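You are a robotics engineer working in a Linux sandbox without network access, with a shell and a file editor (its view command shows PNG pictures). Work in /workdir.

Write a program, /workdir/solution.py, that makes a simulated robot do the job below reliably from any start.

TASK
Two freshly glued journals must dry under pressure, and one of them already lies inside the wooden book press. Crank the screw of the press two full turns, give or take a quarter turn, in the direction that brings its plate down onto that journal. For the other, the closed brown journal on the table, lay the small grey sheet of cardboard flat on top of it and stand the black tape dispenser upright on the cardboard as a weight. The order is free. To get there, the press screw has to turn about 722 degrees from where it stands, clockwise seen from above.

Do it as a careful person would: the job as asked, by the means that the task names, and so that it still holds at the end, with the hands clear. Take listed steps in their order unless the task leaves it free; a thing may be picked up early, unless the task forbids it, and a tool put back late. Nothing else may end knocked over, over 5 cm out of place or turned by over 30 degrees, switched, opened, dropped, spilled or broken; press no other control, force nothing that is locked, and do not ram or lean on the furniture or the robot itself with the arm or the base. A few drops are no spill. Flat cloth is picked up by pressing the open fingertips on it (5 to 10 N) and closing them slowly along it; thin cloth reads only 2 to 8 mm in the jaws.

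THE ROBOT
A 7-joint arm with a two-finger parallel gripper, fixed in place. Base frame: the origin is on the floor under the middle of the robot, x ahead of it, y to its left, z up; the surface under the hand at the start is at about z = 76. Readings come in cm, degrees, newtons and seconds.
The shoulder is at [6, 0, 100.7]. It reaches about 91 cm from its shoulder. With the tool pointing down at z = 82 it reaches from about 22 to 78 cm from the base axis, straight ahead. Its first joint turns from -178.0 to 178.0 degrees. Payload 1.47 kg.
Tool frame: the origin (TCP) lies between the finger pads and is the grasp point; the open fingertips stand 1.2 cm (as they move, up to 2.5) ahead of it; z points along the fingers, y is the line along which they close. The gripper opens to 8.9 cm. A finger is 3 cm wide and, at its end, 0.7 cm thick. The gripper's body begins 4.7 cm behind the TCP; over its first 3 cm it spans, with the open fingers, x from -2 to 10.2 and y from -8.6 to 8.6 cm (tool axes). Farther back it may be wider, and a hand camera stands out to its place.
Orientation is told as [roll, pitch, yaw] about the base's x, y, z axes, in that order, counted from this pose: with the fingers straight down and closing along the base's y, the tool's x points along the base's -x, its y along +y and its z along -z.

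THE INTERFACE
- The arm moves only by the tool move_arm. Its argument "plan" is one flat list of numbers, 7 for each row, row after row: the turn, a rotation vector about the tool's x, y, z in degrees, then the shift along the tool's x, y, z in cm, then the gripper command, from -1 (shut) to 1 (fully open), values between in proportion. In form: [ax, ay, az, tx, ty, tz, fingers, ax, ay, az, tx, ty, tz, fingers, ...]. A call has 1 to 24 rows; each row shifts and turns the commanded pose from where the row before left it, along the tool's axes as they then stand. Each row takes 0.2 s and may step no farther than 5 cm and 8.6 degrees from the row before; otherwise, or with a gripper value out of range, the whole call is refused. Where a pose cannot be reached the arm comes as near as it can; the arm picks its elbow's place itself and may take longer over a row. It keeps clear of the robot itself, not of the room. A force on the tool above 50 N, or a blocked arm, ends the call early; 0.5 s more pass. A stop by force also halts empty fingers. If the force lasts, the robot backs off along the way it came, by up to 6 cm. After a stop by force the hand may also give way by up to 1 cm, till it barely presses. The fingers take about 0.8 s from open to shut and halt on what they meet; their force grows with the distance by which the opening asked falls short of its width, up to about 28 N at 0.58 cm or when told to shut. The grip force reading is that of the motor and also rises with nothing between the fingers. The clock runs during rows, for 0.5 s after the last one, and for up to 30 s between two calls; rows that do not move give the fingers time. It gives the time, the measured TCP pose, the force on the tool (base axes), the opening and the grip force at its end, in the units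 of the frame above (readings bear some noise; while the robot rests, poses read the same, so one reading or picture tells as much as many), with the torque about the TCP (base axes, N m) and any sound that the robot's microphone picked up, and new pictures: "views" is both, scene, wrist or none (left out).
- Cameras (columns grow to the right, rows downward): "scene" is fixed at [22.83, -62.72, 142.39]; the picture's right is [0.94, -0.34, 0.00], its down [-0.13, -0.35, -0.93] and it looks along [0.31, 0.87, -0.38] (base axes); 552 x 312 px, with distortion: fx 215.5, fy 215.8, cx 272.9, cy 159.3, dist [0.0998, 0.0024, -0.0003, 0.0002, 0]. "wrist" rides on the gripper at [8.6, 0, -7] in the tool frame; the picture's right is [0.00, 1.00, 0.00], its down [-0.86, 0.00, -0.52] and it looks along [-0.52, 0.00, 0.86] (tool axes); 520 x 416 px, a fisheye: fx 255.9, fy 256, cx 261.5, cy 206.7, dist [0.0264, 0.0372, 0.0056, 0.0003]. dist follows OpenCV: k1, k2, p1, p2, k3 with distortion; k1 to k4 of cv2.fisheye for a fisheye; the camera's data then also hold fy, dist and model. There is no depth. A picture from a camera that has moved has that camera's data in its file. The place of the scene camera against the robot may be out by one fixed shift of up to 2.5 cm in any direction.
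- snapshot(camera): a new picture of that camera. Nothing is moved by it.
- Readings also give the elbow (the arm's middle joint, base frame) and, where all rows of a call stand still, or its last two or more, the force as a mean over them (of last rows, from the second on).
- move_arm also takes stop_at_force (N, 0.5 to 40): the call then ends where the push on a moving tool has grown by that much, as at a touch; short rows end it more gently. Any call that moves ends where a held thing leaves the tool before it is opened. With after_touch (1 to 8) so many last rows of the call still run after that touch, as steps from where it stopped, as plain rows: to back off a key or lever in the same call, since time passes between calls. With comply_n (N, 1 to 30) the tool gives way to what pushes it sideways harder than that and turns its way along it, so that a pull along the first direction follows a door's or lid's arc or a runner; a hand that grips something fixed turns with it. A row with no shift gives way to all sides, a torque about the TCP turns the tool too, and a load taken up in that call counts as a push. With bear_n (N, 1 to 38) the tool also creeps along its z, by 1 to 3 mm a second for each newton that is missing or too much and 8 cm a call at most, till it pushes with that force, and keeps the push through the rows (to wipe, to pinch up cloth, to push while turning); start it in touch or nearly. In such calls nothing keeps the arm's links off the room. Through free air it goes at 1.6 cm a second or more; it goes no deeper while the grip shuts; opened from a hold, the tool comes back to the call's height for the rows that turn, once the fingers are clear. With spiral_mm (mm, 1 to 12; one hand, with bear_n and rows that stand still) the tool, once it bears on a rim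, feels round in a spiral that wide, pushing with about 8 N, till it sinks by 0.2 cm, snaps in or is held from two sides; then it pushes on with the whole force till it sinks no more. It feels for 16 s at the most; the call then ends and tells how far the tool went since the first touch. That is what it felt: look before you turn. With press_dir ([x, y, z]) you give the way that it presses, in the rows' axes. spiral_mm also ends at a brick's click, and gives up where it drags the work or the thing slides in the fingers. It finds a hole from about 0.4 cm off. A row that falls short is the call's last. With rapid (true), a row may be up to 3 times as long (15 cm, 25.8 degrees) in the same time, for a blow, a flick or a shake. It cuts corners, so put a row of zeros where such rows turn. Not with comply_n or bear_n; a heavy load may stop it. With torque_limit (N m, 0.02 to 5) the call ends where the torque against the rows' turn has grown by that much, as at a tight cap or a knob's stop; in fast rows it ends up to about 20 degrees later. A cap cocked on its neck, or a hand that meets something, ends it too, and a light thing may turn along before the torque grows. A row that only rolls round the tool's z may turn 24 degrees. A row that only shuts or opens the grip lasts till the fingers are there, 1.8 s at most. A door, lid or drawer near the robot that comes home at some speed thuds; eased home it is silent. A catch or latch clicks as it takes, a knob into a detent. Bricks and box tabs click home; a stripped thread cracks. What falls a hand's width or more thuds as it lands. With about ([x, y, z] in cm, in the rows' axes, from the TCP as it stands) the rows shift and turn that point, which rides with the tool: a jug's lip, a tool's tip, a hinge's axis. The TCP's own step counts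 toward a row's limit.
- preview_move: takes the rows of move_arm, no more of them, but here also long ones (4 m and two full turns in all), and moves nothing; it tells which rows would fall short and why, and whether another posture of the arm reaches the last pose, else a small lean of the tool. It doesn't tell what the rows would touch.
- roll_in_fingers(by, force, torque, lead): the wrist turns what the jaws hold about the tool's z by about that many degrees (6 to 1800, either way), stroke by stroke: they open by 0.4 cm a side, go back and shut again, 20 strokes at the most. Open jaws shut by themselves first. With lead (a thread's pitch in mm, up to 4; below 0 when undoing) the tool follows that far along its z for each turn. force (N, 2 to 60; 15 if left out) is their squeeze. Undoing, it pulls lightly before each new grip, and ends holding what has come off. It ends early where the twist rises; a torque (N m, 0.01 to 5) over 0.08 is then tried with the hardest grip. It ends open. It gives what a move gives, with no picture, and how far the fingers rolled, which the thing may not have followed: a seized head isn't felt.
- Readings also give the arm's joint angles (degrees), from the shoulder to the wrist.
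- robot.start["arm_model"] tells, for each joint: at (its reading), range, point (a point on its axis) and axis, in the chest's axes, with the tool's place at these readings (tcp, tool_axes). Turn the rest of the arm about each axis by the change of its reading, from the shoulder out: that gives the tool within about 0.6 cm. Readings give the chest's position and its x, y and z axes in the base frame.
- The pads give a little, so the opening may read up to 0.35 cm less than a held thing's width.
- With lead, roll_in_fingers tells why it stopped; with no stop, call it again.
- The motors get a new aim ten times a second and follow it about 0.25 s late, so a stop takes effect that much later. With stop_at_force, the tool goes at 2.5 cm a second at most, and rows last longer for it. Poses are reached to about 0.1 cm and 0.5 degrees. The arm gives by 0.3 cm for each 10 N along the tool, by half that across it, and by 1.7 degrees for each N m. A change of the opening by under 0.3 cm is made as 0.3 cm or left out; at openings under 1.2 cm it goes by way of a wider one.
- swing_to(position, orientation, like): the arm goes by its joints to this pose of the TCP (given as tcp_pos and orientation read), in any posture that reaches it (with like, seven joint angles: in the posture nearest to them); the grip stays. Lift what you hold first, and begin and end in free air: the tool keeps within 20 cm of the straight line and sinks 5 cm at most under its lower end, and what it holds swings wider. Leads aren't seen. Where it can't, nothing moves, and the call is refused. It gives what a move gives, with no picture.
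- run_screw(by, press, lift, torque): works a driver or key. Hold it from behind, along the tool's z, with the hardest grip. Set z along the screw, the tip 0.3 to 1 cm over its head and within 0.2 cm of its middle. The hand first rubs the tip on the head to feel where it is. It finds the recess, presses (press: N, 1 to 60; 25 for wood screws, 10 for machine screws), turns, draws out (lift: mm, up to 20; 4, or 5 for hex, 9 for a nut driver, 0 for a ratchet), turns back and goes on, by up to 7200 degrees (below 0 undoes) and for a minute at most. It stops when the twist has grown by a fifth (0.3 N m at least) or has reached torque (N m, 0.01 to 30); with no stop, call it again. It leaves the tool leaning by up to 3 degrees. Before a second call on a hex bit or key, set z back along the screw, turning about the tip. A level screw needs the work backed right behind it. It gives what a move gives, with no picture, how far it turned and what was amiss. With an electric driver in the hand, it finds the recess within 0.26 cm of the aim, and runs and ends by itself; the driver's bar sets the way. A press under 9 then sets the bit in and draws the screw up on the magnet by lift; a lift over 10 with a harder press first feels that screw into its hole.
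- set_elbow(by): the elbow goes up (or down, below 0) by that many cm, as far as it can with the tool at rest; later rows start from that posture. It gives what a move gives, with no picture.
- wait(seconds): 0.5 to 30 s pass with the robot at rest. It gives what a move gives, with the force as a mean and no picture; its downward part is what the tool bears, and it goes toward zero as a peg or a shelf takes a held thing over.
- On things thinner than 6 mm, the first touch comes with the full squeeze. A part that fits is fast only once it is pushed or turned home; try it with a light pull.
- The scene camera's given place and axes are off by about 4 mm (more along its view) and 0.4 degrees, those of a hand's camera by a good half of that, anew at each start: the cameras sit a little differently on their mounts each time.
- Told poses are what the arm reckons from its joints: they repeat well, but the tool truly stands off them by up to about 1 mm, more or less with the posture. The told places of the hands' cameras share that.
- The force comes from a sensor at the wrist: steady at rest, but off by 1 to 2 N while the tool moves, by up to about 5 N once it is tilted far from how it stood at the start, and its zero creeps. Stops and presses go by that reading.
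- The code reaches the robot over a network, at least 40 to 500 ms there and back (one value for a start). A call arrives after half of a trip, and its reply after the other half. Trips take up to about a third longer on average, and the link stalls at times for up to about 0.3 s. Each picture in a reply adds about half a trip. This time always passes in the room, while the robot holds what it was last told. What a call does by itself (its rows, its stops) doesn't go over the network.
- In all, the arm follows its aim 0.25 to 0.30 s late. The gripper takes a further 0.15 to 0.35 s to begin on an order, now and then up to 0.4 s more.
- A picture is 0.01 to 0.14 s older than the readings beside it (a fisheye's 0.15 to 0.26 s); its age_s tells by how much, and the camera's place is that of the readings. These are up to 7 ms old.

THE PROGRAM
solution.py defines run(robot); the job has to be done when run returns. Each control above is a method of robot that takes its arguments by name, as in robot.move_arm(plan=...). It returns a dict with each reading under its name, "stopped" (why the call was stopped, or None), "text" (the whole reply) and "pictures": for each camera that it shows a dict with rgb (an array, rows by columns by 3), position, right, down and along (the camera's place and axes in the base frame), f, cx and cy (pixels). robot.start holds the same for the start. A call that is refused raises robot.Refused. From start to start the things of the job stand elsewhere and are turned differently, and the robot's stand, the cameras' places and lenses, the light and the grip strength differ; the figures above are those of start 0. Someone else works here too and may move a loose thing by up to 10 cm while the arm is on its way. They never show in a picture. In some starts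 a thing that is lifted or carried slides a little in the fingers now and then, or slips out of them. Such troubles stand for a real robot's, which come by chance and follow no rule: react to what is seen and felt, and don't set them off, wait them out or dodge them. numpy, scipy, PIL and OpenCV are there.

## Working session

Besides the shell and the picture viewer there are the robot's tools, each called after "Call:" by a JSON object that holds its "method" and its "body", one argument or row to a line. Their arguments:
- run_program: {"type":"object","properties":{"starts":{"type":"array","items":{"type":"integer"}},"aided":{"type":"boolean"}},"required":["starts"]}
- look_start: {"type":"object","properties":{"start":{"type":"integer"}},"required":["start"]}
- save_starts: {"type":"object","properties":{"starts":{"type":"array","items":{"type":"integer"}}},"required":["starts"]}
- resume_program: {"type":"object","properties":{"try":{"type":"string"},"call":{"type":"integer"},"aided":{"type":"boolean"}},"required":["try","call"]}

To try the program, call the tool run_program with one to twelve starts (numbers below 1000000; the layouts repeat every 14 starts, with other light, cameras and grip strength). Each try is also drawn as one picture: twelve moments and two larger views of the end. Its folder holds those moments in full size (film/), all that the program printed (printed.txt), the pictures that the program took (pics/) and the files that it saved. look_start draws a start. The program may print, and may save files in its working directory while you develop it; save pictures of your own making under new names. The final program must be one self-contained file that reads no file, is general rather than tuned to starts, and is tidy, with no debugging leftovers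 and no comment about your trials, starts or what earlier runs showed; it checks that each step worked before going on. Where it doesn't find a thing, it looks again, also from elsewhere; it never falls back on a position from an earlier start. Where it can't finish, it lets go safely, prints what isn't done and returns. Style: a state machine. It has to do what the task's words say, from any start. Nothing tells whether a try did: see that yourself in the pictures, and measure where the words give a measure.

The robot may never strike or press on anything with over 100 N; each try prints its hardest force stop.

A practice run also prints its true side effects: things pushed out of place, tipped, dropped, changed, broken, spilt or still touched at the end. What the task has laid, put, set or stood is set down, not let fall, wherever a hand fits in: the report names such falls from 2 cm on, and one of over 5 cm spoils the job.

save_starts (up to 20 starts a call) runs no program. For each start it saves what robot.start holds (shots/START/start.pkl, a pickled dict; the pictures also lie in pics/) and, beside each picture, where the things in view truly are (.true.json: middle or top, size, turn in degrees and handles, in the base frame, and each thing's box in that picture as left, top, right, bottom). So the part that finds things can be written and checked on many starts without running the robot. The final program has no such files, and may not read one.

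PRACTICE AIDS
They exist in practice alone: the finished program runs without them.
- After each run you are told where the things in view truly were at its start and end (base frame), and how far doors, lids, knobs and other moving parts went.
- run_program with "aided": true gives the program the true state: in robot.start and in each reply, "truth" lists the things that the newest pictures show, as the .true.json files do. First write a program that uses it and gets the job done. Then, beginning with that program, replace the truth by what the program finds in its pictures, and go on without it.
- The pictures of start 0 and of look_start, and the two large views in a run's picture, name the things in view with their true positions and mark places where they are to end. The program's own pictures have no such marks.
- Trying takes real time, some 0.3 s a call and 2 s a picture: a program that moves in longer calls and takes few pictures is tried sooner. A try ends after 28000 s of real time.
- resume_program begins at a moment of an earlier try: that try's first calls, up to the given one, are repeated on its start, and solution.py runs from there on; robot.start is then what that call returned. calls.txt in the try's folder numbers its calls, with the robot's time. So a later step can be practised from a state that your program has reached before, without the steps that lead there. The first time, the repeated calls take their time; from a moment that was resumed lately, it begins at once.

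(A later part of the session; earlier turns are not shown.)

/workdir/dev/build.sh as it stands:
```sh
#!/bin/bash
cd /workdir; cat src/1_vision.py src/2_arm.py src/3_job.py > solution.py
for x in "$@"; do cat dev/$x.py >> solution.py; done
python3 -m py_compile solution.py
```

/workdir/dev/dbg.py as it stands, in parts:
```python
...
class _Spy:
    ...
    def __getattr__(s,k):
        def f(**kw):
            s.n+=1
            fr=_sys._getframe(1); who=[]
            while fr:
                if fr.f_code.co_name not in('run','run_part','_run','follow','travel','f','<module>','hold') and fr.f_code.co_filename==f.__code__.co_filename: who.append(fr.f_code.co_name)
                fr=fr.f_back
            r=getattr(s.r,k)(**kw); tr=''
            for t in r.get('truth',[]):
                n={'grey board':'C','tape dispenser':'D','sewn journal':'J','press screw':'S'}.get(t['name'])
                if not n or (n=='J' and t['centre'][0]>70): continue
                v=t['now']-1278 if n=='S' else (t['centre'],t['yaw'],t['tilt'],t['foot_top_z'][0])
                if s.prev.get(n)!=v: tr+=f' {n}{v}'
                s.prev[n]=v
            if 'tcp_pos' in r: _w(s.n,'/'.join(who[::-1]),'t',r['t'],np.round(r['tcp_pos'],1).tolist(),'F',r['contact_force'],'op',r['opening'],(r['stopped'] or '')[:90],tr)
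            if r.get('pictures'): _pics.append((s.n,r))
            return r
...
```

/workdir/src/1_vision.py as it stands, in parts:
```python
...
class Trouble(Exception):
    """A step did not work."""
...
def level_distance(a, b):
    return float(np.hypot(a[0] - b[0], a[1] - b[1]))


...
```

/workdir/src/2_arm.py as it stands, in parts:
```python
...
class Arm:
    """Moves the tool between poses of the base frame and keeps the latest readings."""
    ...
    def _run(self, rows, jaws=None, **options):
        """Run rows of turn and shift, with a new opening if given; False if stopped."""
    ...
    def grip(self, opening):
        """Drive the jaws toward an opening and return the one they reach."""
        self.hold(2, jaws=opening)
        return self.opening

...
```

Call:
{"method": "run_program", "body": {
  "starts": [14,15,16,17,18,19,20,21,22,23,24,25],
  "aided": true
}}

```text
start 14: the program ran to its end; ended at 317 s after 139 calls; force stops 0; side effects: none; picture: runs/013_start14/film.png
truly, at the start (base frame, cm): press screw middle [74.9, 0.8, 98.9], turned to 1278.0 degrees (shut 0.0, open 2925.0); grey board middle [50.4, 28.7, 76.1], turned -87.0 degrees; sewn journal middle [29.3, 23.3, 76.9], turned -89.0 degrees; tape dispenser middle [39.9, 3.4, 79.6], turned -106.0 degrees
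truly, at the end (base frame, cm): press screw middle [73.9, 0.8, 97.4], turned to 1956.3 degrees (shut 0.0, open 2925.0); grey board middle [29.4, 23.2, 78.3], turned -89.0 degrees; sewn journal middle [29.3, 23.3, 76.9], turned -89.0 degrees; tape dispenser middle [29.3, 23.1, 82.0], turned -180.0 degrees
truly, parts that move: press screw turns from 0 (shut) to 2925 (open) degrees: 1278 at the start, 1277.7 to 1956.3 on the way, 1956.3 at the end; press platen slides from 0 (shut) to 65 (open) mm: 28.4 at the start, 28.4 to 43.5 on the way, 43.5 at the end; fifth signature turns from 0 (shut) to 175 (open) degrees: -0 at the start, -0 to -0 on the way, -0 at the end; fourth signature turns from 0 (shut) to 175 (open) degrees: -0 at the start, -0 to -0 on the way, -0 at the end; third signature turns from 0 (shut) to 175 (open) degrees: -0 at the start, -0 to -0 on the way, -0 at the end; second signature turns from 0 (shut) to 175 (open) degrees: -0 at the start, -0 to -0 on the way, -0 at the end; brown journal front board turns from 0 (shut) to 175 (open) degrees: -0 at the start, -0 to -0 on the way, -0 at the end
SET_DISPENSER: stopped in row 6: the held thing left the tool; the commanded pose is now the measured one
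Done: the screw went 678 degrees, and the brown journal is weighted.

start 15: the program ran to its end; ended at 282 s after 121 calls; force stops 0; side effects: none; picture: runs/013_start15/film.png
truly, at the start (base frame, cm): press screw middle [79.9, 0.8, 98.9], turned to 1278.0 degrees (shut 0.0, open 2925.0); grey board middle [57.6, 38.0, 76.1], turned -89.0 degrees; sewn journal middle [43.3, 6.5, 76.9], turned -86.0 degrees; tape dispenser middle [48.2, -13.2, 79.6], turned 65.0 degrees; brown journal front board middle [43.3, 6.4, 78.1], turned to -0.0 degrees (shut 0.0, open 175.0)
truly, at the end (base frame, cm): press screw middle [78.9, 0.8, 97.4], turned to 1956.4 degrees (shut 0.0, open 2925.0); grey board middle [43.3, 6.6, 78.3], turned -86.0 degrees; sewn journal middle [43.3, 6.5, 76.9], turned -86.0 degrees; tape dispenser middle [42.7, 6.5, 82.0], turned -177.0 degrees; brown journal front board middle [43.3, 6.4, 78.1], turned to -0.0 degrees (shut 0.0, open 175.0)
truly, parts that move: press screw turns from 0 (shut) to 2925 (open) degrees: 1278 at the start, 1277.6 to 1956.4 on the way, 1956.4 at the end; brown journal front board turns from 0 (shut) to 175 (open) degrees: -0 at the start, -0 to -0 on the way, -0 at the end; press platen slides from 0 (shut) to 65 (open) mm: 28.4 at the start, 28.4 to 43.5 on the way, 43.5 at the end; fifth signature turns from 0 (shut) to 175 (open) degrees: -0 at the start, -0 to -0 on the way, -0 at the end; fourth signature turns from 0 (shut) to 175 (open) degrees: -0 at the start, -0 to -0 on the way, -0 at the end; third signature turns from 0 (shut) to 175 (open) degrees: -0 at the start, -0 to -0 on the way, -0 at the end; second signature turns from 0 (shut) to 175 (open) degrees: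 -0 at the start, -0 to -0 on the way, -0 at the end; cover spine turns from 90 (shut) to 0 (open) degrees: -0 at the start, -0 to -0 on the way, -0 at the end
Done: the screw went 680 degrees, and the brown journal is weighted.

start 16: the program ran to its end; ended at 264 s after 108 calls; force stops 0; side effects: none; picture: runs/013_start16/film.png
truly, at the start (base frame, cm): press screw middle [74.9, 0.8, 98.9], turned to 1278.0 degrees (shut 0.0, open 2925.0); grey board middle [51.7, 28.6, 76.1], turned -138.0 degrees; sewn journal middle [43.0, 9.0, 76.9], turned -90.0 degrees; tape dispenser middle [30.1, -7.9, 79.6], turned -149.0 degrees
truly, at the end (base frame, cm): press screw middle [74.0, 0.8, 97.4], turned to 1957.7 degrees (shut 0.0, open 2925.0); grey board middle [43.0, 9.2, 78.3], turned 90.0 degrees; sewn journal middle [43.0, 9.0, 76.9], turned -90.0 degrees; tape dispenser middle [42.6, 9.5, 82.0], turned -180.0 degrees; brown journal front board middle [43.0, 8.9, 78.1], turned to -0.0 degrees (shut 0.0, open 175.0)
truly, parts that move: press screw turns from 0 (shut) to 2925 (open) degrees: 1278 at the start, 1278 to 1957.7 on the way, 1957.7 at the end; brown journal front board turns from 0 (shut) to 175 (open) degrees: -0 at the start, -0 to -0 on the way, -0 at the end; press platen slides from 0 (shut) to 65 (open) mm: 28.4 at the start, 28.4 to 43.5 on the way, 43.5 at the end; fifth signature turns from 0 (shut) to 175 (open) degrees: -0 at the start, -0 to -0 on the way, -0 at the end; fourth signature turns from 0 (shut) to 175 (open) degrees: -0 at the start, -0 to -0 on the way, -0 at the end; third signature turns from 0 (shut) to 175 (open) degrees: -0 at the start, -0 to -0 on the way, -0 at the end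; second signature turns from 0 (shut) to 175 (open) degrees: -0 at the start, -0 to -0 on the way, -0 at the end
Done: the screw went 680 degrees, and the brown journal is weighted.

start 17: the program ran to its end; ended at 251 s after 108 calls; force stops 0; side effects: none; picture: runs/013_start17/film.png
truly, at the start (base frame, cm): press screw middle [74.9, -4.2, 98.9], turned to 1278.0 degrees (shut 0.0, open 2925.0); grey board middle [50.3, 28.8, 76.1], turned 78.0 degrees; sewn journal middle [45.7, 7.9, 76.9], turned -173.0 degrees; tape dispenser middle [30.6, -13.2, 79.6], turned 70.0 degrees
truly, at the end (base frame, cm): press screw middle [73.9, -4.3, 97.4], turned to 1954.6 degrees (shut 0.0, open 2925.0); grey board middle [45.8, 8.0, 78.3], turned 7.0 degrees; sewn journal middle [45.7, 7.9, 76.9], turned -173.0 degrees; tape dispenser middle [45.5, 8.4, 82.0], turned 97.0 degrees; brown journal front board middle [45.6, 7.9, 78.1], turned to -0.0 degrees (shut 0.0, open 175.0)
truly, parts that move: press screw turns from 0 (shut) to 2925 (open) degrees: 1278 at the start, 1277.2 to 1954.6 on the way, 1954.6 at the end; brown journal front board turns from 0 (shut) to 175 (open) degrees: -0 at the start, -0 to -0 on the way, -0 at the end; press platen slides from 0 (shut) to 65 (open) mm: 28.4 at the start, 28.4 to 43.4 on the way, 43.4 at the end; fifth signature turns from 0 (shut) to 175 (open) degrees: -0 at the start, -0 to -0 on the way, -0 at the end; fourth signature turns from 0 (shut) to 175 (open) degrees: -0 at the start, -0 to -0 on the way, -0 at the end; second signature turns from 0 (shut) to 175 (open) degrees: -0 at the start, -0 to -0 on the way, -0 at the end; third signature turns from 0 (shut) to 175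 (open) degrees: -0 at the start, -0 to -0 on the way, -0 at the end; cover spine turns from 90 (shut) to 0 (open) degrees: -0 at the start, -0 to -0 on the way, -0 at the end
Done: the screw went 677 degrees, and the brown journal is weighted.

start 18: the program ran to its end; ended at 280 s after 118 calls; force stops 0; side effects: none; picture: runs/013_start18/film.png
truly, at the start (base frame, cm): press screw middle [79.9, 0.8, 98.9], turned to 1278.0 degrees (shut 0.0, open 2925.0); grey board middle [61.3, 35.3, 76.1], turned 171.0 degrees; sewn journal middle [35.8, 13.0, 76.9], turned 93.0 degrees; tape dispenser middle [34.1, -8.9, 79.6], turned -174.0 degrees
truly, at the end (base frame, cm): press screw middle [78.9, 0.8, 97.4], turned to 1955.2 degrees (shut 0.0, open 2925.0); grey board middle [35.6, 12.9, 78.3], turned 93.0 degrees; sewn journal middle [35.8, 13.0, 76.9], turned 93.0 degrees; tape dispenser middle [35.5, 13.0, 82.0], turned -178.0 degrees; brown journal front board middle [35.8, 13.1, 78.1], turned to -0.0 degrees (shut 0.0, open 175.0)
truly, parts that move: press screw turns from 0 (shut) to 2925 (open) degrees: 1278 at the start, 1278 to 1955.2 on the way, 1955.2 at the end; brown journal front board turns from 0 (shut) to 175 (open) degrees: -0 at the start, -0 to -0 on the way, -0 at the end; press platen slides from 0 (shut) to 65 (open) mm: 28.4 at the start, 28.4 to 43.4 on the way, 43.4 at the end; fifth signature turns from 0 (shut) to 175 (open) degrees: -0 at the start, -0 to -0 on the way, -0 at the end; fourth signature turns from 0 (shut) to 175 (open) degrees: -0 at the start, -0 to -0 on the way, -0 at the end; third signature turns from 0 (shut) to 175 (open) degrees: -0 at the start, -0 to -0 on the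 way, -0 at the end; second signature turns from 0 (shut) to 175 (open) degrees: -0 at the start, -0 to -0 on the way, -0 at the end
Done: the screw went 678 degrees, and the brown journal is weighted.

start 19: the program ran to its end; ended at 284 s after 108 calls; force stops 0; side effects: none; picture: runs/013_start19/film.png
truly, at the start (base frame, cm): press screw middle [79.9, 0.8, 98.9], turned to 1278.0 degrees (shut 0.0, open 2925.0); grey board middle [55.9, 39.2, 76.1], turned -70.0 degrees; sewn journal middle [36.5, 7.2, 76.9], turned 92.0 degrees; tape dispenser middle [38.0, -14.2, 79.6], turned 4.0 degrees
truly, at the end (base frame, cm): press screw middle [78.9, 0.7, 97.4], turned to 1954.9 degrees (shut 0.0, open 2925.0); grey board middle [36.4, 6.8, 78.3], turned -88.0 degrees; sewn journal middle [36.5, 7.2, 76.9], turned 92.0 degrees; tape dispenser middle [36.6, 6.9, 82.0], turned 2.0 degrees; brown journal front board middle [36.5, 7.3, 78.1], turned to -0.0 degrees (shut 0.0, open 175.0)
truly, parts that move: press screw turns from 0 (shut) to 2925 (open) degrees: 1278 at the start, 1277.2 to 1954.9 on the way, 1954.9 at the end; brown journal front board turns from 0 (shut) to 175 (open) degrees: -0 at the start, -0 to -0 on the way, -0 at the end; press platen slides from 0 (shut) to 65 (open) mm: 28.4 at the start, 28.4 to 43.4 on the way, 43.4 at the end; fifth signature turns from 0 (shut) to 175 (open) degrees: -0 at the start, -0 to -0 on the way, -0 at the end; fourth signature turns from 0 (shut) to 175 (open) degrees: -0 at the start, -0 to -0 on the way, -0 at the end; third signature turns from 0 (shut) to 175 (open) degrees: -0 at the start, -0 to -0 on the way, -0 at the end; second signature turns from 0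 (shut) to 175 (open) degrees: -0 at the start, -0 to -0 on the way, -0 at the end
Done: the screw went 678 degrees, and the brown journal is weighted.

start 20: the program ran to its end; ended at 253 s after 108 calls; force stops 0; side effects: none; picture: runs/013_start20/film.png
truly, at the start (base frame, cm): press screw middle [74.9, 0.8, 98.9], turned to 1278.0 degrees (shut 0.0, open 2925.0); grey board middle [50.5, 28.8, 76.1], turned 71.0 degrees; sewn journal middle [24.9, 8.7, 76.9], turned 177.0 degrees; tape dispenser middle [42.7, -0.3, 79.6], turned -108.0 degrees
truly, at the end (base frame, cm): press screw middle [73.9, 0.8, 97.4], turned to 1955.9 degrees (shut 0.0, open 2925.0); grey board middle [24.7, 8.4, 78.3], turned -3.0 degrees; sewn journal middle [24.9, 8.7, 76.9], turned 177.0 degrees; tape dispenser middle [24.7, 8.2, 82.0], turned -93.0 degrees
truly, parts that move: press screw turns from 0 (shut) to 2925 (open) degrees: 1278 at the start, 1277.6 to 1955.9 on the way, 1955.9 at the end; press platen slides from 0 (shut) to 65 (open) mm: 28.4 at the start, 28.4 to 43.5 on the way, 43.5 at the end; fifth signature turns from 0 (shut) to 175 (open) degrees: -0 at the start, -0 to -0 on the way, -0 at the end; fourth signature turns from 0 (shut) to 175 (open) degrees: -0 at the start, -0 to -0 on the way, -0 at the end; third signature turns from 0 (shut) to 175 (open) degrees: -0 at the start, -0 to -0 on the way, -0 at the end; second signature turns from 0 (shut) to 175 (open) degrees: -0 at the start, -0 to -0 on the way, -0 at the end; brown journal front board turns from 0 (shut) to 175 (open) degrees: -0 at the start, -0 to -0 on the way, -0 at the end
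Done: the screw went 679 degrees, and the brown journal is weighted.

start 21: the program ran to its end; ended at 268 s after 112 calls; force stops 0; side effects: none; picture: runs/013_start21/film.png
truly, at the start (base frame, cm): press screw middle [74.9, -4.2, 98.9], turned to 1278.0 degrees (shut 0.0, open 2925.0); grey board middle [53.8, 33.1, 76.1], turned -93.0 degrees; sewn journal middle [29.9, 8.5, 76.9], turned -6.0 degrees; tape dispenser middle [31.2, -11.0, 79.6], turned -12.0 degrees
truly, at the end (base frame, cm): press screw middle [74.0, -4.2, 97.4], turned to 1959.5 degrees (shut 0.0, open 2925.0); grey board middle [29.7, 7.6, 78.3], turned 174.0 degrees; sewn journal middle [29.9, 8.5, 76.9], turned -6.0 degrees; tape dispenser middle [29.2, 7.8, 82.0], turned 83.0 degrees; brown journal front board middle [30.0, 8.5, 78.1], turned to -0.0 degrees (shut 0.0, open 175.0)
truly, parts that move: press screw turns from 0 (shut) to 2925 (open) degrees: 1278 at the start, 1276.1 to 1959.5 on the way, 1959.5 at the end; brown journal front board turns from 0 (shut) to 175 (open) degrees: -0 at the start, -0 to -0 on the way, -0 at the end; press platen slides from 0 (shut) to 65 (open) mm: 28.4 at the start, 28.4 to 43.5 on the way, 43.5 at the end; fifth signature turns from 0 (shut) to 175 (open) degrees: -0 at the start, -0 to -0 on the way, -0 at the end; fourth signature turns from 0 (shut) to 175 (open) degrees: -0 at the start, -0 to -0 on the way, -0 at the end; third signature turns from 0 (shut) to 175 (open) degrees: -0 at the start, -0 to -0 on the way, -0 at the end; second signature turns from 0 (shut) to 175 (open) degrees: -0 at the start, -0 to -0 on the way, -0 at the end
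Done: the screw went 681 degrees, and the brown journal is weighted.

start 22: the program ran to its end; ended at 282 s after 121 calls; force stops 0; side effects: none; picture: runs/013_start22/film.png
truly, at the start (base frame, cm): press screw middle [74.9, 0.8, 98.9], turned to 1278.0 degrees (shut 0.0, open 2925.0); grey board middle [51.6, 37.5, 76.1], turned -70.0 degrees; sewn journal middle [35.2, 19.4, 76.9], turned 87.0 degrees; tape dispenser middle [38.1, -10.5, 79.6], turned -18.0 degrees
truly, at the end (base frame, cm): press screw middle [73.9, 0.8, 97.4], turned to 1955.6 degrees (shut 0.0, open 2925.0); grey board middle [35.3, 19.7, 78.3], turned -93.0 degrees; sewn journal middle [35.2, 19.4, 76.9], turned 87.0 degrees; tape dispenser middle [35.1, 19.9, 82.0], turned -3.0 degrees; brown journal front board middle [35.2, 19.5, 78.1], turned to -0.0 degrees (shut 0.0, open 175.0)
truly, parts that move: press screw turns from 0 (shut) to 2925 (open) degrees: 1278 at the start, 1278 to 1955.6 on the way, 1955.6 at the end; brown journal front board turns from 0 (shut) to 175 (open) degrees: -0 at the start, -0 to -0 on the way, -0 at the end; press platen slides from 0 (shut) to 65 (open) mm: 28.4 at the start, 28.4 to 43.5 on the way, 43.5 at the end; fifth signature turns from 0 (shut) to 175 (open) degrees: -0 at the start, -0 to -0 on the way, -0 at the end; fourth signature turns from 0 (shut) to 175 (open) degrees: -0 at the start, -0 to -0 on the way, -0 at the end; second signature turns from 0 (shut) to 175 (open) degrees: -0 at the start, -0 to -0 on the way, -0 at the end; third signature turns from 0 (shut) to 175 (open) degrees: -0 at the start, -0 to -0 on the way, -0 at the end; cover spine turns from 90 (shut) to 0 (open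) degrees: -0 at the start, -0 to -0 on the way, -0 at the end
Done: the screw went 678 degrees, and the brown journal is weighted.

start 23: the program ran to its end; ended at 262 s after 108 calls; force stops 0; side effects: none; picture: runs/013_start23/film.png
truly, at the start (base frame, cm): press screw middle [79.9, -9.2, 98.9], turned to 1278.0 degrees (shut 0.0, open 2925.0); grey board middle [56.9, 20.1, 76.1], turned 6.0 degrees; sewn journal middle [48.0, -1.0, 76.9], turned -90.0 degrees; tape dispenser middle [36.0, -20.4, 79.6], turned 1.0 degrees
truly, at the end (base frame, cm): press screw middle [78.9, -9.2, 97.4], turned to 1956.6 degrees (shut 0.0, open 2925.0); grey board middle [47.9, -1.1, 78.3], turned -90.0 degrees; sewn journal middle [48.0, -1.0, 76.9], turned -90.0 degrees; tape dispenser middle [48.0, -1.1, 82.0], turned 0.0 degrees; brown journal front board middle [48.0, -1.1, 78.1], turned to -0.0 degrees (shut 0.0, open 175.0)
truly, parts that move: press screw turns from 0 (shut) to 2925 (open) degrees: 1278 at the start, 1277.9 to 1956.6 on the way, 1956.6 at the end; brown journal front board turns from 0 (shut) to 175 (open) degrees: -0 at the start, -0 to -0 on the way, -0 at the end; press platen slides from 0 (shut) to 65 (open) mm: 28.4 at the start, 28.4 to 43.5 on the way, 43.5 at the end; fifth signature turns from 0 (shut) to 175 (open) degrees: -0 at the start, -0 to -0 on the way, -0 at the end; fourth signature turns from 0 (shut) to 175 (open) degrees: -0 at the start, -0 to -0 on the way, -0 at the end; third signature turns from 0 (shut) to 175 (open) degrees: -0 at the start, -0 to -0 on the way, -0 at the end; second signature turns from 0 (shut) to 175 (open) degrees: -0 at the start, -0 to -0 on the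 way, -0 at the end
Done: the screw went 679 degrees, and the brown journal is weighted.

start 24: the program ran to its end; ended at 322 s after 137 calls; force stops 0; side effects: none; picture: runs/013_start24/film.png
truly, at the start (base frame, cm): press screw middle [74.9, 0.8, 98.9], turned to 1278.0 degrees (shut 0.0, open 2925.0); grey board middle [54.1, 32.8, 76.1], turned 174.0 degrees; sewn journal middle [28.7, 18.1, 76.9], turned 85.0 degrees; tape dispenser middle [41.7, -7.6, 79.6], turned -42.0 degrees
truly, at the end (base frame, cm): press screw middle [74.0, 0.8, 97.4], turned to 1958.2 degrees (shut 0.0, open 2925.0); grey board middle [28.3, 18.1, 78.3], turned 85.0 degrees; sewn journal middle [28.7, 18.1, 76.9], turned 85.0 degrees; tape dispenser middle [28.3, 18.2, 82.0], turned -5.0 degrees; brown journal front board middle [28.7, 18.2, 78.1], turned to -0.0 degrees (shut 0.0, open 175.0)
truly, parts that move: press screw turns from 0 (shut) to 2925 (open) degrees: 1278 at the start, 1278 to 1958.2 on the way, 1958.2 at the end; brown journal front board turns from 0 (shut) to 175 (open) degrees: -0 at the start, -0 to -0 on the way, -0 at the end; press platen slides from 0 (shut) to 65 (open) mm: 28.4 at the start, 28.4 to 43.5 on the way, 43.5 at the end; fifth signature turns from 0 (shut) to 175 (open) degrees: -0 at the start, -0 to -0 on the way, -0 at the end; fourth signature turns from 0 (shut) to 175 (open) degrees: -0 at the start, -0 to -0 on the way, -0 at the end; second signature turns from 0 (shut) to 175 (open) degrees: -0 at the start, -0 to -0 on the way, -0 at the end; third signature turns from 0 (shut) to 175 (open) degrees: -0 at the start, -0 to -0 on the way, -0 at the end; cover spine turns from 90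 (shut) to 0 (open) degrees: -0 at the start, -0 to -0 on the way, -0 at the end
SET_DISPENSER: stopped in row 5: the held thing left the tool; the commanded pose is now the measured one
Done: the screw went 680 degrees, and the brown journal is weighted.

start 25: the program ran to its end; ended at 255 s after 108 calls; force stops 0; side effects: none; picture: runs/013_start25/film.png
truly, at the start (base frame, cm): press screw middle [74.9, -4.2, 98.9], turned to 1278.0 degrees (shut 0.0, open 2925.0); grey board middle [52.4, 25.1, 76.1], turned -54.0 degrees; sewn journal middle [43.0, 4.0, 76.9], turned -90.0 degrees; tape dispenser middle [37.4, -9.3, 79.6], turned 3.0 degrees; brown journal front board middle [43.0, 3.9, 78.1], turned to -0.0 degrees (shut 0.0, open 175.0)
truly, at the end (base frame, cm): press screw middle [73.9, -4.2, 97.4], turned to 1955.4 degrees (shut 0.0, open 2925.0); grey board middle [42.9, 4.0, 78.3], turned -90.0 degrees; sewn journal middle [43.0, 4.0, 76.9], turned -90.0 degrees; tape dispenser middle [43.3, 4.3, 82.0], turned 0.0 degrees; brown journal front board middle [43.0, 3.9, 78.1], turned to -0.0 degrees (shut 0.0, open 175.0)
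truly, parts that move: press screw turns from 0 (shut) to 2925 (open) degrees: 1278 at the start, 1277.7 to 1955.4 on the way, 1955.4 at the end; brown journal front board turns from 0 (shut) to 175 (open) degrees: -0 at the start, -0 to -0 on the way, -0 at the end; press platen slides from 0 (shut) to 65 (open) mm: 28.4 at the start, 28.4 to 43.5 on the way, 43.5 at the end; fifth signature turns from 0 (shut) to 175 (open) degrees: -0 at the start, -0 to -0 on the way, -0 at the end; fourth signature turns from 0 (shut) to 175 (open) degrees: -0 at the start, -0 to -0 on the way, -0 at the end; second signature turns from 0 (shut) to 175 (open) degrees: -0 at the start, -0 to -0 on the way, -0 at the end; third signature turns from 0 (shut) to 175 (open) degrees: -0 at the start, -0 to -0 on the way, -0 at the end
Done: the screw went 678 degrees, and the brown journal is weighted.
```

```bash
cd /workdir && cat > dev/ev.py <<'E'
# per run: state sequence (if unusual) and changes of things outside their handling
import sys,re,glob,numpy as np
AB=dict(survey='sv',read_crank='rc',turn_crank='tc',inspect_stack='I',approach_card='ap',slide_card='sl',take_card='tk',lay_card='lay',take_dispenser='td',set_dispenser='sd',finish='F',recover='REC',centre_card='CEN',pull_card_off='PULL')
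NORMAL='sv rc tc rc I ap sl tk lay I td sd I F'
Q={}
for run in sorted(sum((glob.glob('runs/'+a) for a in sys.argv[1:]),[])):
    seq=[];last={};ev=[];who=''
    for l in open(run+'/log.txt'):
        if l.startswith('     find'):
            w=l.split(); m=re.search(r'([\d.]+)\)$',l.strip())
            if m: Q.setdefault((w[1],w[2],who.split('/')[0]),[]).append(float(m.group(1)))
            continue
        if l.startswith(' '): continue
        n,who=l.split()[:2]; s=AB.get(who.split('/')[0],who.split('/')[0])
        if not seq or seq[-1]!=s: seq.append(s)
        for k,v in re.findall(r' ([CDJ])(\(\[.*?\))',l):
            v=eval(v)
            if k in last:
                d=np.linalg.norm(np.subtract(v[0],last[k][0]))
                own={'C':'drag_card|lay_card','D':'set_dispenser|take_dispenser/move','J':'xx'}[k]
                if (d>0.9 and not re.search(own,who)) or 'left the tool' in l or (k=='D' and v[2]>4): ev.append(f'{n} {who} tcp{re.search(r"\[.*?\]",l).group(0)} {k} {last[k][0]}->{v}')
            last[k]=v
        if 'blocked' in l or 'short' in l: ev.append(l[:160])
    if ' '.join(seq)!=NORMAL or ev:
        print(run[5:],' '.join(seq[4:]) if seq[:4]==NORMAL.split()[:4] else seq)
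        for e in ev: print('    ',e.replace(', ',','))
if 'q' in sys.argv:
    for k,v in sorted(Q.items()): print(k,len(v),np.percentile(v,[0,10,50]).round(2))
E
python3 dev/ev.py '011*' '012*' '013*' q
```

```text
011_start0 I ap sl ap sl tk lay I td sd I F
     48 slide_card/press_card/feel tcp[50.3,28.9,80.4] C [50.4,28.7,76.1]->([56.6,36.3,76.1],-87.0,0,76.0)
011_start2 I ap sl ap sl tk lay I td sd I F
     48 slide_card/press_card/feel tcp[51.7,28.8,80.4] C [51.7,28.6,76.1]->([52.0,34.8,76.1],-139.0,0,76.0)
     49 slide_card/press_card/feel tcp[51.7,28.8,77.2] C [52.0,34.8,76.1]->([52.2,38.3,76.1],-139.0,0,76.0)
011_start3 I ap sl tk lay I td sd REC I td sd I F
     97 set_dispenser tcp[31.2,-13.4,83.3] D [30.8,-13.4,80.6]->([31.3,-13.2,79.6],65.0,0,76.0)
011_start4 I ap sl tk ap sl REC I ap sl tk lay I td sd I F
     69 slide_card/drag_card t 170.8 [30.0,47.2,77.5] F [-0.4,0.3,0.5] op 8.88 stopped in row 2: the arm was blocked (hand on something outside); the commanded p
     71 recover/withdraw/rise/move t 172.9 [30.0,47.2,81.1] F [-0.6,0.7,0.5] op 8.88 stopped in row 3: the arm was blocked (arm near the robot's body); the comma
011_start5 I ap sl REC I ap sl tk lay I td sd I F
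     53 slide_card/drag_card t 169.1 [30.6,47.2,77.5] F [-0.2,0.2,1.4] op 8.88 stopped in row 1: the arm was blocked (hand on something outside); the commanded p
012_start10 I ap sl ap sl tk ap sl ap sl tk ap sl tk ap sl ap sl ap sl tk lay I td sd I F
     50 slide_card/press_card/feel tcp[54.1,33.0,80.4] C [54.1,32.8,76.1]->([49.5,39.6,76.1],173.0,0,76.0)
012_start13 I ap sl tk lay I td sd I F
     88 take_dispenser tcp[26.6,-3.7,86.9] D [26.8,-2.8,79.6]->([27.5,-9.0,79.6],75.0,0,76.0)
     89 take_dispenser/look tcp[26.6,-3.7,87.0] D [27.5,-9.0,79.6]->([28.0,-12.1,79.6],73.0,0,76.0)
013_start14 I ap sl ap sl tk lay I td sd REC I td sd I F
     50 slide_card/press_card/feel tcp[50.3,28.7,80.3] C [50.4,28.7,76.1]->([48.6,19.3,76.1],-86.0,0,76.0)
     108 set_dispenser/carry tcp[39.9,3.8,83.2] D [39.9,3.4,80.5]->([39.9,3.5,79.6],-90.0,0,76.0)
013_start15 I ap sl ap sl tk lay I td sd I F
     50 slide_card/press_card/feel tcp[57.6,37.9,80.3] C [57.6,38.0,76.1]->([51.2,44.3,76.1],-88.0,0,76.0)
013_start18 I ap sl ap sl tk lay I td sd I F
     50 slide_card/press_card/feel tcp[61.3,35.3,80.4] C [61.3,35.3,76.1]->([55.7,37.7,76.1],169.0,0,76.0)
     51 slide_card/press_card/feel tcp[61.5,35.4,77.5] C [55.7,37.7,76.1]->([53.1,38.9,76.1],169.0,0,76.0)
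013_start21 I ap sl tk lay I td sd I F
     87 take_dispenser tcp[30.0,-10.6,87.0] D [31.2,-11.0,79.6]->([36.8,-12.1,79.6],-12.0,0,76.0)
     88 take_dispenser/look tcp[30.0,-10.6,87.0] D [36.8,-12.1,79.6]->([38.3,-12.5,79.6],-12.0,0,76.0)
013_start22 I ap sl ap sl tk lay I td sd I F
     50 slide_card/press_card/feel tcp[51.7,37.6,80.4] C [51.6,37.5,76.1]->([44.7,42.5,76.1],-69.0,0,76.0)
013_start24 I ap sl ap sl tk lay I td sd REC I td sd I F
     50 slide_card/press_card/feel tcp[54.0,32.8,80.3] C [54.1,32.8,76.1]->([48.7,40.0,76.1],175.0,0,76.0)
     106 set_dispenser/carry tcp[41.1,-7.0,83.3] D [41.6,-7.6,80.5]->([41.0,-6.9,79.6],-36.0,0,76.0)
('BEAM', '94.1', 'read_crank') 104 [0.55 0.67 0.76]
('CARD', '76.2', 'approach_card') 46 [0.92 0.95 0.98]
('CARD', '76.2', 'inspect_stack') 33 [0.62 0.69 0.72]
('CARD', '76.2', 'survey') 26 [0.87 0.9  0.94]
('CARD', '76.2', 'take_card') 56 [0.72 0.79 0.94]
('CARD', '78.4', 'inspect_stack') 31 [0.6  0.98 0.99]
('COVERED_CARD', '78.4', 'inspect_stack') 26 [0.7  0.74 0.8 ]
('DISPENSER', '76.0', 'inspect_stack') 31 [0.58 0.62 0.65]
('DISPENSER', '76.0', 'survey') 26 [0.47 0.57 0.64]
('DISPENSER', '76.0', 'take_dispenser') 63 [0.56 0.68 0.84]
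('DISPENSER', '78.4', 'inspect_stack') 28 [0.45 0.7  0.78]
('JOURNAL', '78.2', 'inspect_stack') 83 [0.76 0.83 0.9 ]
('JOURNAL', '78.2', 'survey') 26 [0.84 0.86 0.9 ]
('SHADED_CARD', '76.2', 'slide_card') 141 [0.55 0.61 0.82]
```

```bash
cd /workdir && grep -B3 -A4 "DISPENSER 78.4.* 0.4[0-9])" runs/01[123]*/log.txt | cut -c1-170; cat > dev/inj.py <<'E'
# ---- practice only: drop things on purpose to exercise the recovery states
_LAY=[(29.3,23.3),(43.3,6.5),(43,9),(45.6,7.9),(35.8,12.9),(36.5,7.2),(24.9,8.7),(29.9,8.5),(35.2,19.4),(48,-1),(28.7,18.1),(43,4),(34.3,1.1),(34.8,17.9)]
_PLAN={0:(0.0,0.45),1:(0.4,0.55),2:(0.72,0.65),3:(0.75,0.5),4:(0.8,0.75),5:(0.86,0.35),6:(0.85,0.6),7:(0.93,0.45),8:(1.0,0.85),9:(.9,.6),10:(.65,.7),11:(.83,.3),12:(.95,.6),13:(.6,.5)}
_mode=[None]; _done=set()
_travel=Arm.travel
def _between(a,b,s):
    r=Rotation.from_matrix(a[1].T@b[1]).as_rotvec()
    return a[0]+s*(b[0]-a[0]),a[1]@Rotation.from_rotvec(s*r).as_matrix()
def _tr(self,poses,**kw):
    for t in self.reading.get('truth',[]):
        if t['name']=='sewn journal' and t['centre'][0]<70 and _mode[0] is None:
            _mode[0]=_PLAN[int(np.argmin([level_distance(t['centre'],p) for p in _LAY]))]
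    who=_sys._getframe(2).f_code.co_name
    if who=='lay_card' and len(poses)==10 and 'c' not in _done:
        _done.add('c'); s=_mode[0][0]*8.999; k=int(s)
        _travel(self,poses[:k+1]+[_between(poses[k],poses[k+1],s-k)],**kw)
        self._run([[0]*6,[0]*6,[0,0,0,0,0,-4.5],[0]*6],jaws=5.0); self.grip(0.0)
        raise Trouble('injected card drop')
    if who=='set_dispenser' and len(poses)==4 and 'd' not in _done:
        _done.add('d')
        _travel(self,poses[:2]+[_between(poses[1],poses[2],_mode[0][1])],**kw)
        self.grip(6.6); self.held=None
        raise Trouble('injected dispenser drop')
    return _travel(self,poses,**kw)
Arm.travel=_tr
E
sed -i "s/'<module>','hold')/'<module>','hold','_tr','_l')/" dev/dbg.py; dev/build.sh dbg inj
```

```text
runs/011_start1/log.txt-80 inspect_stack/locate/look_over/look_down/move t 206.1 [37.0, 5.2, 99.0] F [-0.6, 0.0, -0.1] op 8.83  
runs/011_start1/log.txt-81 inspect_stack/locate/look_over/look_down/look t 207.0 [37.0, 5.2, 99.0] F [-0.4, -0.1, 0.0] op 8.83  
runs/011_start1/log.txt-     find DISPENSER 76.0 12.0 None
runs/011_start1/log.txt:     find DISPENSER 78.4 12.0 ([47.9, -11.2], 63.4, 0.45)
runs/011_start1/log.txt-     find CARD 76.2 12.0 ([44.0, 6.1], 4.8, 0.75)
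runs/011_start1/log.txt-     find CARD 78.4 12.0 ([43.6, 5.7], 184.8, 0.99)
runs/011_start1/log.txt-     find JOURNAL 78.2 12.0 ([43.5, 6.1], 4.3, 0.84)
runs/011_start1/log.txt-82 take_dispenser/locate/look_over/look_down/move t 209.6 [41.6, -9.7, 99.0] F [-0.3, 0.1, 0.4] op 8.83  
--
runs/013_start15/log.txt-95 inspect_stack/locate/look_over/look_down/move t 233.3 [36.9, 5.4, 99.0] F [-0.3, -0.3, -0.8] op 8.88  
runs/013_start15/log.txt-96 inspect_stack/locate/look_over/look_down/look t 234.2 [36.9, 5.4, 99.0] F [0.0, -0.4, -0.4] op 8.88  
runs/013_start15/log.txt-     find DISPENSER 76.0 12.0 None
runs/013_start15/log.txt:     find DISPENSER 78.4 12.0 ([47.7, -11.5], 62.9, 0.45)
runs/013_start15/log.txt-     find CARD 76.2 12.0 ([42.9, 6.9], 183.6, 0.7)
runs/013_start15/log.txt-     find CARD 78.4 12.0 ([43.3, 6.5], 3.8, 0.99)
runs/013_start15/log.txt-     find JOURNAL 78.2 12.0 ([43.2, 6.4], 4.3, 0.95)
runs/013_start15/log.txt-97 take_dispenser/locate/look_over/look_down/move t 237.4 [41.4, -9.7, 99.0] F [0.0, -0.4, -0.3] op 8.88  
```

Call:
{"method": "run_program", "body": {
  "starts": [28,29,30,31,32,33,34,35],
  "aided": true
}}

```text
start 28: the program ran to its end; ended at 415 s after 162 calls; force stops 0; side effects: none; picture: runs/014_start28/film.png
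truly, at the start (base frame, cm): press screw middle [74.9, 0.8, 98.9], turned to 1278.0 degrees (shut 0.0, open 2925.0); grey board middle [50.4, 28.7, 76.1], turned -87.0 degrees; sewn journal middle [29.3, 23.3, 76.9], turned -89.0 degrees; tape dispenser middle [39.9, 3.4, 79.6], turned -106.0 degrees
truly, at the end (base frame, cm): press screw middle [74.0, 0.8, 97.4], turned to 1956.9 degrees (shut 0.0, open 2925.0); grey board middle [29.0, 23.3, 78.3], turned -89.0 degrees; sewn journal middle [29.3, 23.4, 76.9], turned -89.0 degrees; tape dispenser middle [30.3, 23.3, 82.0], turned -178.0 degrees
truly, parts that move: press screw turns from 0 (shut) to 2925 (open) degrees: 1278 at the start, 1278 to 1957 on the way, 1956.9 at the end; press platen slides from 0 (shut) to 65 (open) mm: 28.4 at the start, 28.4 to 43.5 on the way, 43.5 at the end; fifth signature turns from 0 (shut) to 175 (open) degrees: -0 at the start, -0 to -0 on the way, -0 at the end; fourth signature turns from 0 (shut) to 175 (open) degrees: -0 at the start, -0 to -0 on the way, -0 at the end; third signature turns from 0 (shut) to 175 (open) degrees: -0 at the start, -0 to -0 on the way, -0 at the end; second signature turns from 0 (shut) to 175 (open) degrees: -0 at the start, -0 to -0 on the way, -0 at the end; brown journal front board turns from 0 (shut) to 175 (open) degrees: -0 at the start, -0 to -0 on the way, -0 at the end
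LAY_CARD: injected card drop
SET_DISPENSER: injected dispenser drop
Done: the screw went 680 degrees, and the brown journal is weighted.

start 29: the program ran to its end; ended at 555 s after 238 calls; force stops 0; side effects: tape dispenser was let fall 2 cm into its place; picture: runs/014_start29/film.png
truly, at the start (base frame, cm): press screw middle [79.9, 0.8, 98.9], turned to 1278.0 degrees (shut 0.0, open 2925.0); grey board middle [57.6, 38.0, 76.1], turned -89.0 degrees; sewn journal middle [43.3, 6.5, 76.9], turned -86.0 degrees; tape dispenser middle [48.2, -13.2, 79.6], turned 65.0 degrees
truly, at the end (base frame, cm): press screw middle [79.0, 0.8, 97.4], turned to 1958.7 degrees (shut 0.0, open 2925.0); grey board middle [42.8, 6.6, 78.3], turned -86.0 degrees; sewn journal middle [43.3, 6.6, 76.9], turned -86.0 degrees; tape dispenser middle [44.7, -3.0, 81.4], turned 94.0 degrees; brown journal front board middle [43.3, 6.5, 78.1], turned to -0.0 degrees (shut 0.0, open 175.0)
truly, parts that move: press screw turns from 0 (shut) to 2925 (open) degrees: 1278 at the start, 1275.8 to 1958.7 on the way, 1958.7 at the end; brown journal front board turns from 0 (shut) to 175 (open) degrees: -0 at the start, -0 to -0 on the way, -0 at the end; press platen slides from 0 (shut) to 65 (open) mm: 28.4 at the start, 28.4 to 43.5 on the way, 43.5 at the end; fifth signature turns from 0 (shut) to 175 (open) degrees: -0 at the start, -0 to -0 on the way, -0 at the end; fourth signature turns from 0 (shut) to 175 (open) degrees: -0 at the start, -0 to -0 on the way, -0 at the end; third signature turns from 0 (shut) to 175 (open) degrees: -0 at the start, -0 to -0 on the way, -0 at the end; second signature turns from 0 (shut) to 175 (open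) degrees: -0 at the start, -0 to -0 on the way, -0 at the end
LAY_CARD: injected card drop
SET_DISPENSER: injected dispenser drop
TAKE_DISPENSER: the fingers met something over the dispenser
TAKE_DISPENSER: the fingers met something over the dispenser
TAKE_DISPENSER: the fingers met something over the dispenser
TAKE_DISPENSER: the fingers met something over the dispenser
TAKE_DISPENSER: the fingers met something over the dispenser
TAKE_DISPENSER: the fingers met something over the dispenser
TAKE_DISPENSER: the fingers met something over the dispenser
Not done: the cardboard on the brown journal with the tape dispenser on it.

start 30: the program ran to its end; ended at 414 s after 208 calls; force stops 0; side effects: none; picture: runs/014_start30/film.png
truly, at the start (base frame, cm): press screw middle [74.9, 0.8, 98.9], turned to 1278.0 degrees (shut 0.0, open 2925.0); grey board middle [51.7, 28.6, 76.1], turned -138.0 degrees; sewn journal middle [43.0, 9.0, 76.9], turned -90.0 degrees; tape dispenser middle [30.1, -7.9, 79.6], turned -149.0 degrees; brown journal front board middle [43.0, 8.9, 78.1], turned to -0.0 degrees (shut 0.0, open 175.0)
truly, at the end (base frame, cm): press screw middle [73.9, 0.8, 97.4], turned to 1956.4 degrees (shut 0.0, open 2925.0); grey board middle [42.8, 8.6, 78.3], turned 90.0 degrees; sewn journal middle [43.0, 9.0, 76.9], turned -90.0 degrees; tape dispenser middle [42.9, 8.6, 82.0], turned 179.0 degrees; brown journal front board middle [43.0, 8.9, 78.1], turned to -0.0 degrees (shut 0.0, open 175.0)
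truly, parts that move: press screw turns from 0 (shut) to 2925 (open) degrees: 1278 at the start, 1278 to 1956.4 on the way, 1956.4 at the end; brown journal front board turns from 0 (shut) to 175 (open) degrees: -0 at the start, -0 to -0 on the way, -0 at the end; press platen slides from 0 (shut) to 65 (open) mm: 28.4 at the start, 28.4 to 43.5 on the way, 43.5 at the end; fifth signature turns from 0 (shut) to 175 (open) degrees: -0 at the start, -0 to -0 on the way, -0 at the end; fourth signature turns from 0 (shut) to 175 (open) degrees: -0 at the start, -0 to -0 on the way, -0 at the end; third signature turns from 0 (shut) to 175 (open) degrees: -0 at the start, -0 to -0 on the way, -0 at the end; second signature turns from 0 (shut) to 175 (open) degrees: -0 at the start, -0 to -0 on the way, -0 at the end
LAY_CARD: injected card drop
SET_DISPENSER: injected dispenser drop
Done: the screw went 678 degrees, and the brown journal is weighted.

start 31: the program ran to its end; ended at 592 s after 302 calls; force stops 0; side effects: none; picture: runs/014_start31/film.png
truly, at the start (base frame, cm): press screw middle [74.9, -4.2, 98.9], turned to 1278.0 degrees (shut 0.0, open 2925.0); grey board middle [50.3, 28.8, 76.1], turned 78.0 degrees; sewn journal middle [45.6, 7.9, 76.9], turned -173.0 degrees; tape dispenser middle [30.6, -13.2, 79.6], turned 70.0 degrees; brown journal front board middle [45.6, 7.9, 78.1], turned to -0.0 degrees (shut 0.0, open 175.0)
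truly, at the end (base frame, cm): press screw middle [74.0, -4.2, 97.4], turned to 1958.2 degrees (shut 0.0, open 2925.0); grey board middle [45.7, 8.2, 78.3], turned 6.0 degrees; sewn journal middle [45.7, 7.9, 76.9], turned -173.0 degrees; tape dispenser middle [37.6, -3.1, 81.4], turned 10.0 degrees; brown journal front board middle [45.6, 7.9, 78.1], turned to -0.0 degrees (shut 0.0, open 175.0)
truly, parts that move: press screw turns from 0 (shut) to 2925 (open) degrees: 1278 at the start, 1278 to 1958.2 on the way, 1958.2 at the end; brown journal front board turns from 0 (shut) to 175 (open) degrees: -0 at the start, -0 to -0 on the way, -0 at the end; press platen slides from 0 (shut) to 65 (open) mm: 28.4 at the start, 28.4 to 43.5 on the way, 43.5 at the end; fifth signature turns from 0 (shut) to 175 (open) degrees: -0 at the start, -0 to -0 on the way, -0 at the end; fourth signature turns from 0 (shut) to 175 (open) degrees: -0 at the start, -0 to -0 on the way, -0 at the end; second signature turns from 0 (shut) to 175 (open) degrees: -0 at the start, -0 to -0 on the way, -0 at the end; third signature turns from 0 (shut) to 175 (open) degrees: -0 at the start, -0 to -0 on the way, -0 at the end; cover spine turns from 90 (shut) to 0 (open) degrees: -0 at the start, -0 to -0 on the way, -0 at the end
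TAKE_CARD: it found no way there; nothing moved
LAY_CARD: injected card drop
SET_DISPENSER: injected dispenser drop
TAKE_DISPENSER: the fingers met something over the dispenser
TAKE_DISPENSER: the fingers met something over the dispenser
TAKE_DISPENSER: the fingers met something over the dispenser
TAKE_DISPENSER: the fingers met something over the dispenser
TAKE_DISPENSER: the fingers met something over the dispenser
TAKE_DISPENSER: the fingers met something over the dispenser
TAKE_DISPENSER: the fingers met something over the dispenser
Not done: the cardboard on the brown journal with the tape dispenser on it.

start 32: the program ran to its end; ended at 510 s after 231 calls; force stops 0; side effects: none; picture: runs/014_start32/film.png
truly, at the start (base frame, cm): press screw middle [79.9, 0.8, 98.9], turned to 1278.0 degrees (shut 0.0, open 2925.0); grey board middle [61.3, 35.3, 76.1], turned 171.0 degrees; sewn journal middle [35.8, 12.9, 76.9], turned 93.0 degrees; tape dispenser middle [34.1, -8.9, 79.6], turned -174.0 degrees
truly, at the end (base frame, cm): press screw middle [78.9, 0.8, 97.4], turned to 1956.1 degrees (shut 0.0, open 2925.0); grey board middle [35.4, 13.3, 78.3], turned 92.0 degrees; sewn journal middle [35.8, 12.9, 76.9], turned 93.0 degrees; tape dispenser middle [35.3, 13.6, 82.0], turned -178.0 degrees; brown journal front board middle [35.8, 13.0, 78.1], turned to -0.0 degrees (shut 0.0, open 175.0)
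truly, parts that move: press screw turns from 0 (shut) to 2925 (open) degrees: 1278 at the start, 1277.2 to 1956.1 on the way, 1956.1 at the end; brown journal front board turns from 0 (shut) to 175 (open) degrees: -0 at the start, -0 to -0 on the way, -0 at the end; press platen slides from 0 (shut) to 65 (open) mm: 28.4 at the start, 28.4 to 43.5 on the way, 43.5 at the end; fifth signature turns from 0 (shut) to 175 (open) degrees: -0 at the start, -0 to -0 on the way, -0 at the end; fourth signature turns from 0 (shut) to 175 (open) degrees: -0 at the start, -0 to -0 on the way, -0 at the end; second signature turns from 0 (shut) to 175 (open) degrees: -0 at the start, -0 to -0 on the way, -0 at the end; third signature turns from 0 (shut) to 175 (open) degrees: -0 at the start, -0 to -0 on the way, -0 at the end; cover spine turns from 90 (shut) to 0 (open) degrees: -0 at the start, -0 to -0 on the way, -0 at the end
LAY_CARD: injected card drop
SET_DISPENSER: injected dispenser drop
Done: the screw went 679 degrees, and the brown journal is weighted.

start 33: the program ran to its end; ended at 393 s after 196 calls; force stops 0; side effects: none; picture: runs/014_start33/film.png
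truly, at the start (base frame, cm): press screw middle [79.9, 0.8, 98.9], turned to 1278.0 degrees (shut 0.0, open 2925.0); grey board middle [55.9, 39.2, 76.1], turned -70.0 degrees; sewn journal middle [36.5, 7.2, 76.9], turned 92.0 degrees; tape dispenser middle [38.0, -14.2, 79.6], turned 4.0 degrees
truly, at the end (base frame, cm): press screw middle [78.9, 0.7, 97.4], turned to 1955.4 degrees (shut 0.0, open 2925.0); grey board middle [34.4, 15.9, 77.9], turned -79.0 degrees; sewn journal middle [36.5, 7.2, 76.9], turned 92.0 degrees; tape dispenser middle [38.0, -14.2, 79.6], turned 4.0 degrees; brown journal front board middle [36.5, 7.3, 78.1], turned to -0.0 degrees (shut 0.0, open 175.0)
truly, parts that move: press screw turns from 0 (shut) to 2925 (open) degrees: 1278 at the start, 1278 to 1955.4 on the way, 1955.4 at the end; brown journal front board turns from 0 (shut) to 175 (open) degrees: -0 at the start, -0 to -0 on the way, -0 at the end; press platen slides from 0 (shut) to 65 (open) mm: 28.4 at the start, 28.4 to 43.5 on the way, 43.5 at the end; fifth signature turns from 0 (shut) to 175 (open) degrees: -0 at the start, -0 to -0 on the way, -0 at the end; fourth signature turns from 0 (shut) to 175 (open) degrees: -0 at the start, -0 to -0 on the way, -0 at the end; third signature turns from 0 (shut) to 175 (open) degrees: -0 at the start, -0 to -0 on the way, -0 at the end; second signature turns from 0 (shut) to 175 (open) degrees: -0 at the start, -0 to -0 on the way, -0 at the end
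LAY_CARD: injected card drop
Not done: the cardboard on the brown journal with the tape dispenser on it.

start 34: the program ran to its end; ended at 491 s after 223 calls; force stops 0; side effects: none; picture: runs/014_start34/film.png
truly, at the start (base frame, cm): press screw middle [74.9, 0.8, 98.9], turned to 1278.0 degrees (shut 0.0, open 2925.0); grey board middle [50.5, 28.8, 76.1], turned 71.0 degrees; sewn journal middle [24.9, 8.7, 76.9], turned 177.0 degrees; tape dispenser middle [42.7, -0.3, 79.6], turned -108.0 degrees; brown journal front board middle [24.8, 8.7, 78.1], turned to -0.0 degrees (shut 0.0, open 175.0)
truly, at the end (base frame, cm): press screw middle [73.9, 0.8, 97.4], turned to 1956.5 degrees (shut 0.0, open 2925.0); grey board middle [24.1, 9.2, 78.3], turned 9.0 degrees; sewn journal middle [24.5, 9.0, 76.9], turned 177.0 degrees; tape dispenser middle [33.9, 5.1, 81.3], turned 176.0 degrees
truly, parts that move: press screw turns from 0 (shut) to 2925 (open) degrees: 1278 at the start, 1278 to 1956.5 on the way, 1956.5 at the end; brown journal front board turns from 0 (shut) to 175 (open) degrees: -0 at the start, -0 to -0 on the way, -0 at the end; press platen slides from 0 (shut) to 65 (open) mm: 28.4 at the start, 28.4 to 43.5 on the way, 43.5 at the end; fifth signature turns from 0 (shut) to 175 (open) degrees: -0 at the start, -0 to -0 on the way, -0 at the end; fourth signature turns from 0 (shut) to 175 (open) degrees: -0 at the start, -0 to -0 on the way, -0 at the end; third signature turns from 0 (shut) to 175 (open) degrees: -0 at the start, -0 to -0 on the way, -0 at the end; second signature turns from 0 (shut) to 175 (open) degrees: -0 at the start, -0 to -0 on the way, -0 at the end
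LAY_CARD: injected card drop
SET_DISPENSER: injected dispenser drop
TAKE_DISPENSER: the fingers met something over the dispenser
TAKE_DISPENSER: the fingers met something over the dispenser
TAKE_DISPENSER: the fingers met something over the dispenser
TAKE_DISPENSER: the fingers met something over the dispenser
TAKE_DISPENSER: the fingers met something over the dispenser
TAKE_DISPENSER: the fingers met something over the dispenser
TAKE_DISPENSER: the fingers met something over the dispenser
Not done: the cardboard on the brown journal with the tape dispenser on it.

start 35: the program ran to its end; ended at 377 s after 159 calls; force stops 0; side effects: none; picture: runs/014_start35/film.png
truly, at the start (base frame, cm): press screw middle [74.9, -4.2, 98.9], turned to 1278.0 degrees (shut 0.0, open 2925.0); grey board middle [53.8, 33.1, 76.1], turned -93.0 degrees; sewn journal middle [29.9, 8.5, 76.9], turned -6.0 degrees; tape dispenser middle [31.2, -11.0, 79.6], turned -12.0 degrees
truly, at the end (base frame, cm): press screw middle [73.9, -4.2, 97.4], turned to 1955.7 degrees (shut 0.0, open 2925.0); grey board middle [30.2, 8.5, 78.3], turned 178.0 degrees; sewn journal middle [29.9, 8.5, 76.9], turned -6.0 degrees; tape dispenser middle [30.3, -3.2, 81.7], turned 84.0 degrees; brown journal front board middle [30.0, 8.5, 78.1], turned to -0.0 degrees (shut 0.0, open 175.0)
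truly, parts that move: press screw turns from 0 (shut) to 2925 (open) degrees: 1278 at the start, 1278 to 1955.7 on the way, 1955.7 at the end; brown journal front board turns from 0 (shut) to 175 (open) degrees: -0 at the start, -0 to -0 on the way, -0 at the end; press platen slides from 0 (shut) to 65 (open) mm: 28.4 at the start, 28.4 to 43.5 on the way, 43.5 at the end; fifth signature turns from 0 (shut) to 175 (open) degrees: -0 at the start, -0 to -0 on the way, -0 at the end; fourth signature turns from 0 (shut) to 175 (open) degrees: -0 at the start, -0 to -0 on the way, -0 at the end; third signature turns from 0 (shut) to 175 (open) degrees: -0 at the start, -0 to -0 on the way, -0 at the end; second signature turns from 0 (shut) to 175 (open) degrees: -0 at the start, -0 to -0 on the way, -0 at the end
LAY_CARD: injected card drop
SET_DISPENSER: injected dispenser drop
Not done: the cardboard on the brown journal with the tape dispenser on it.
```

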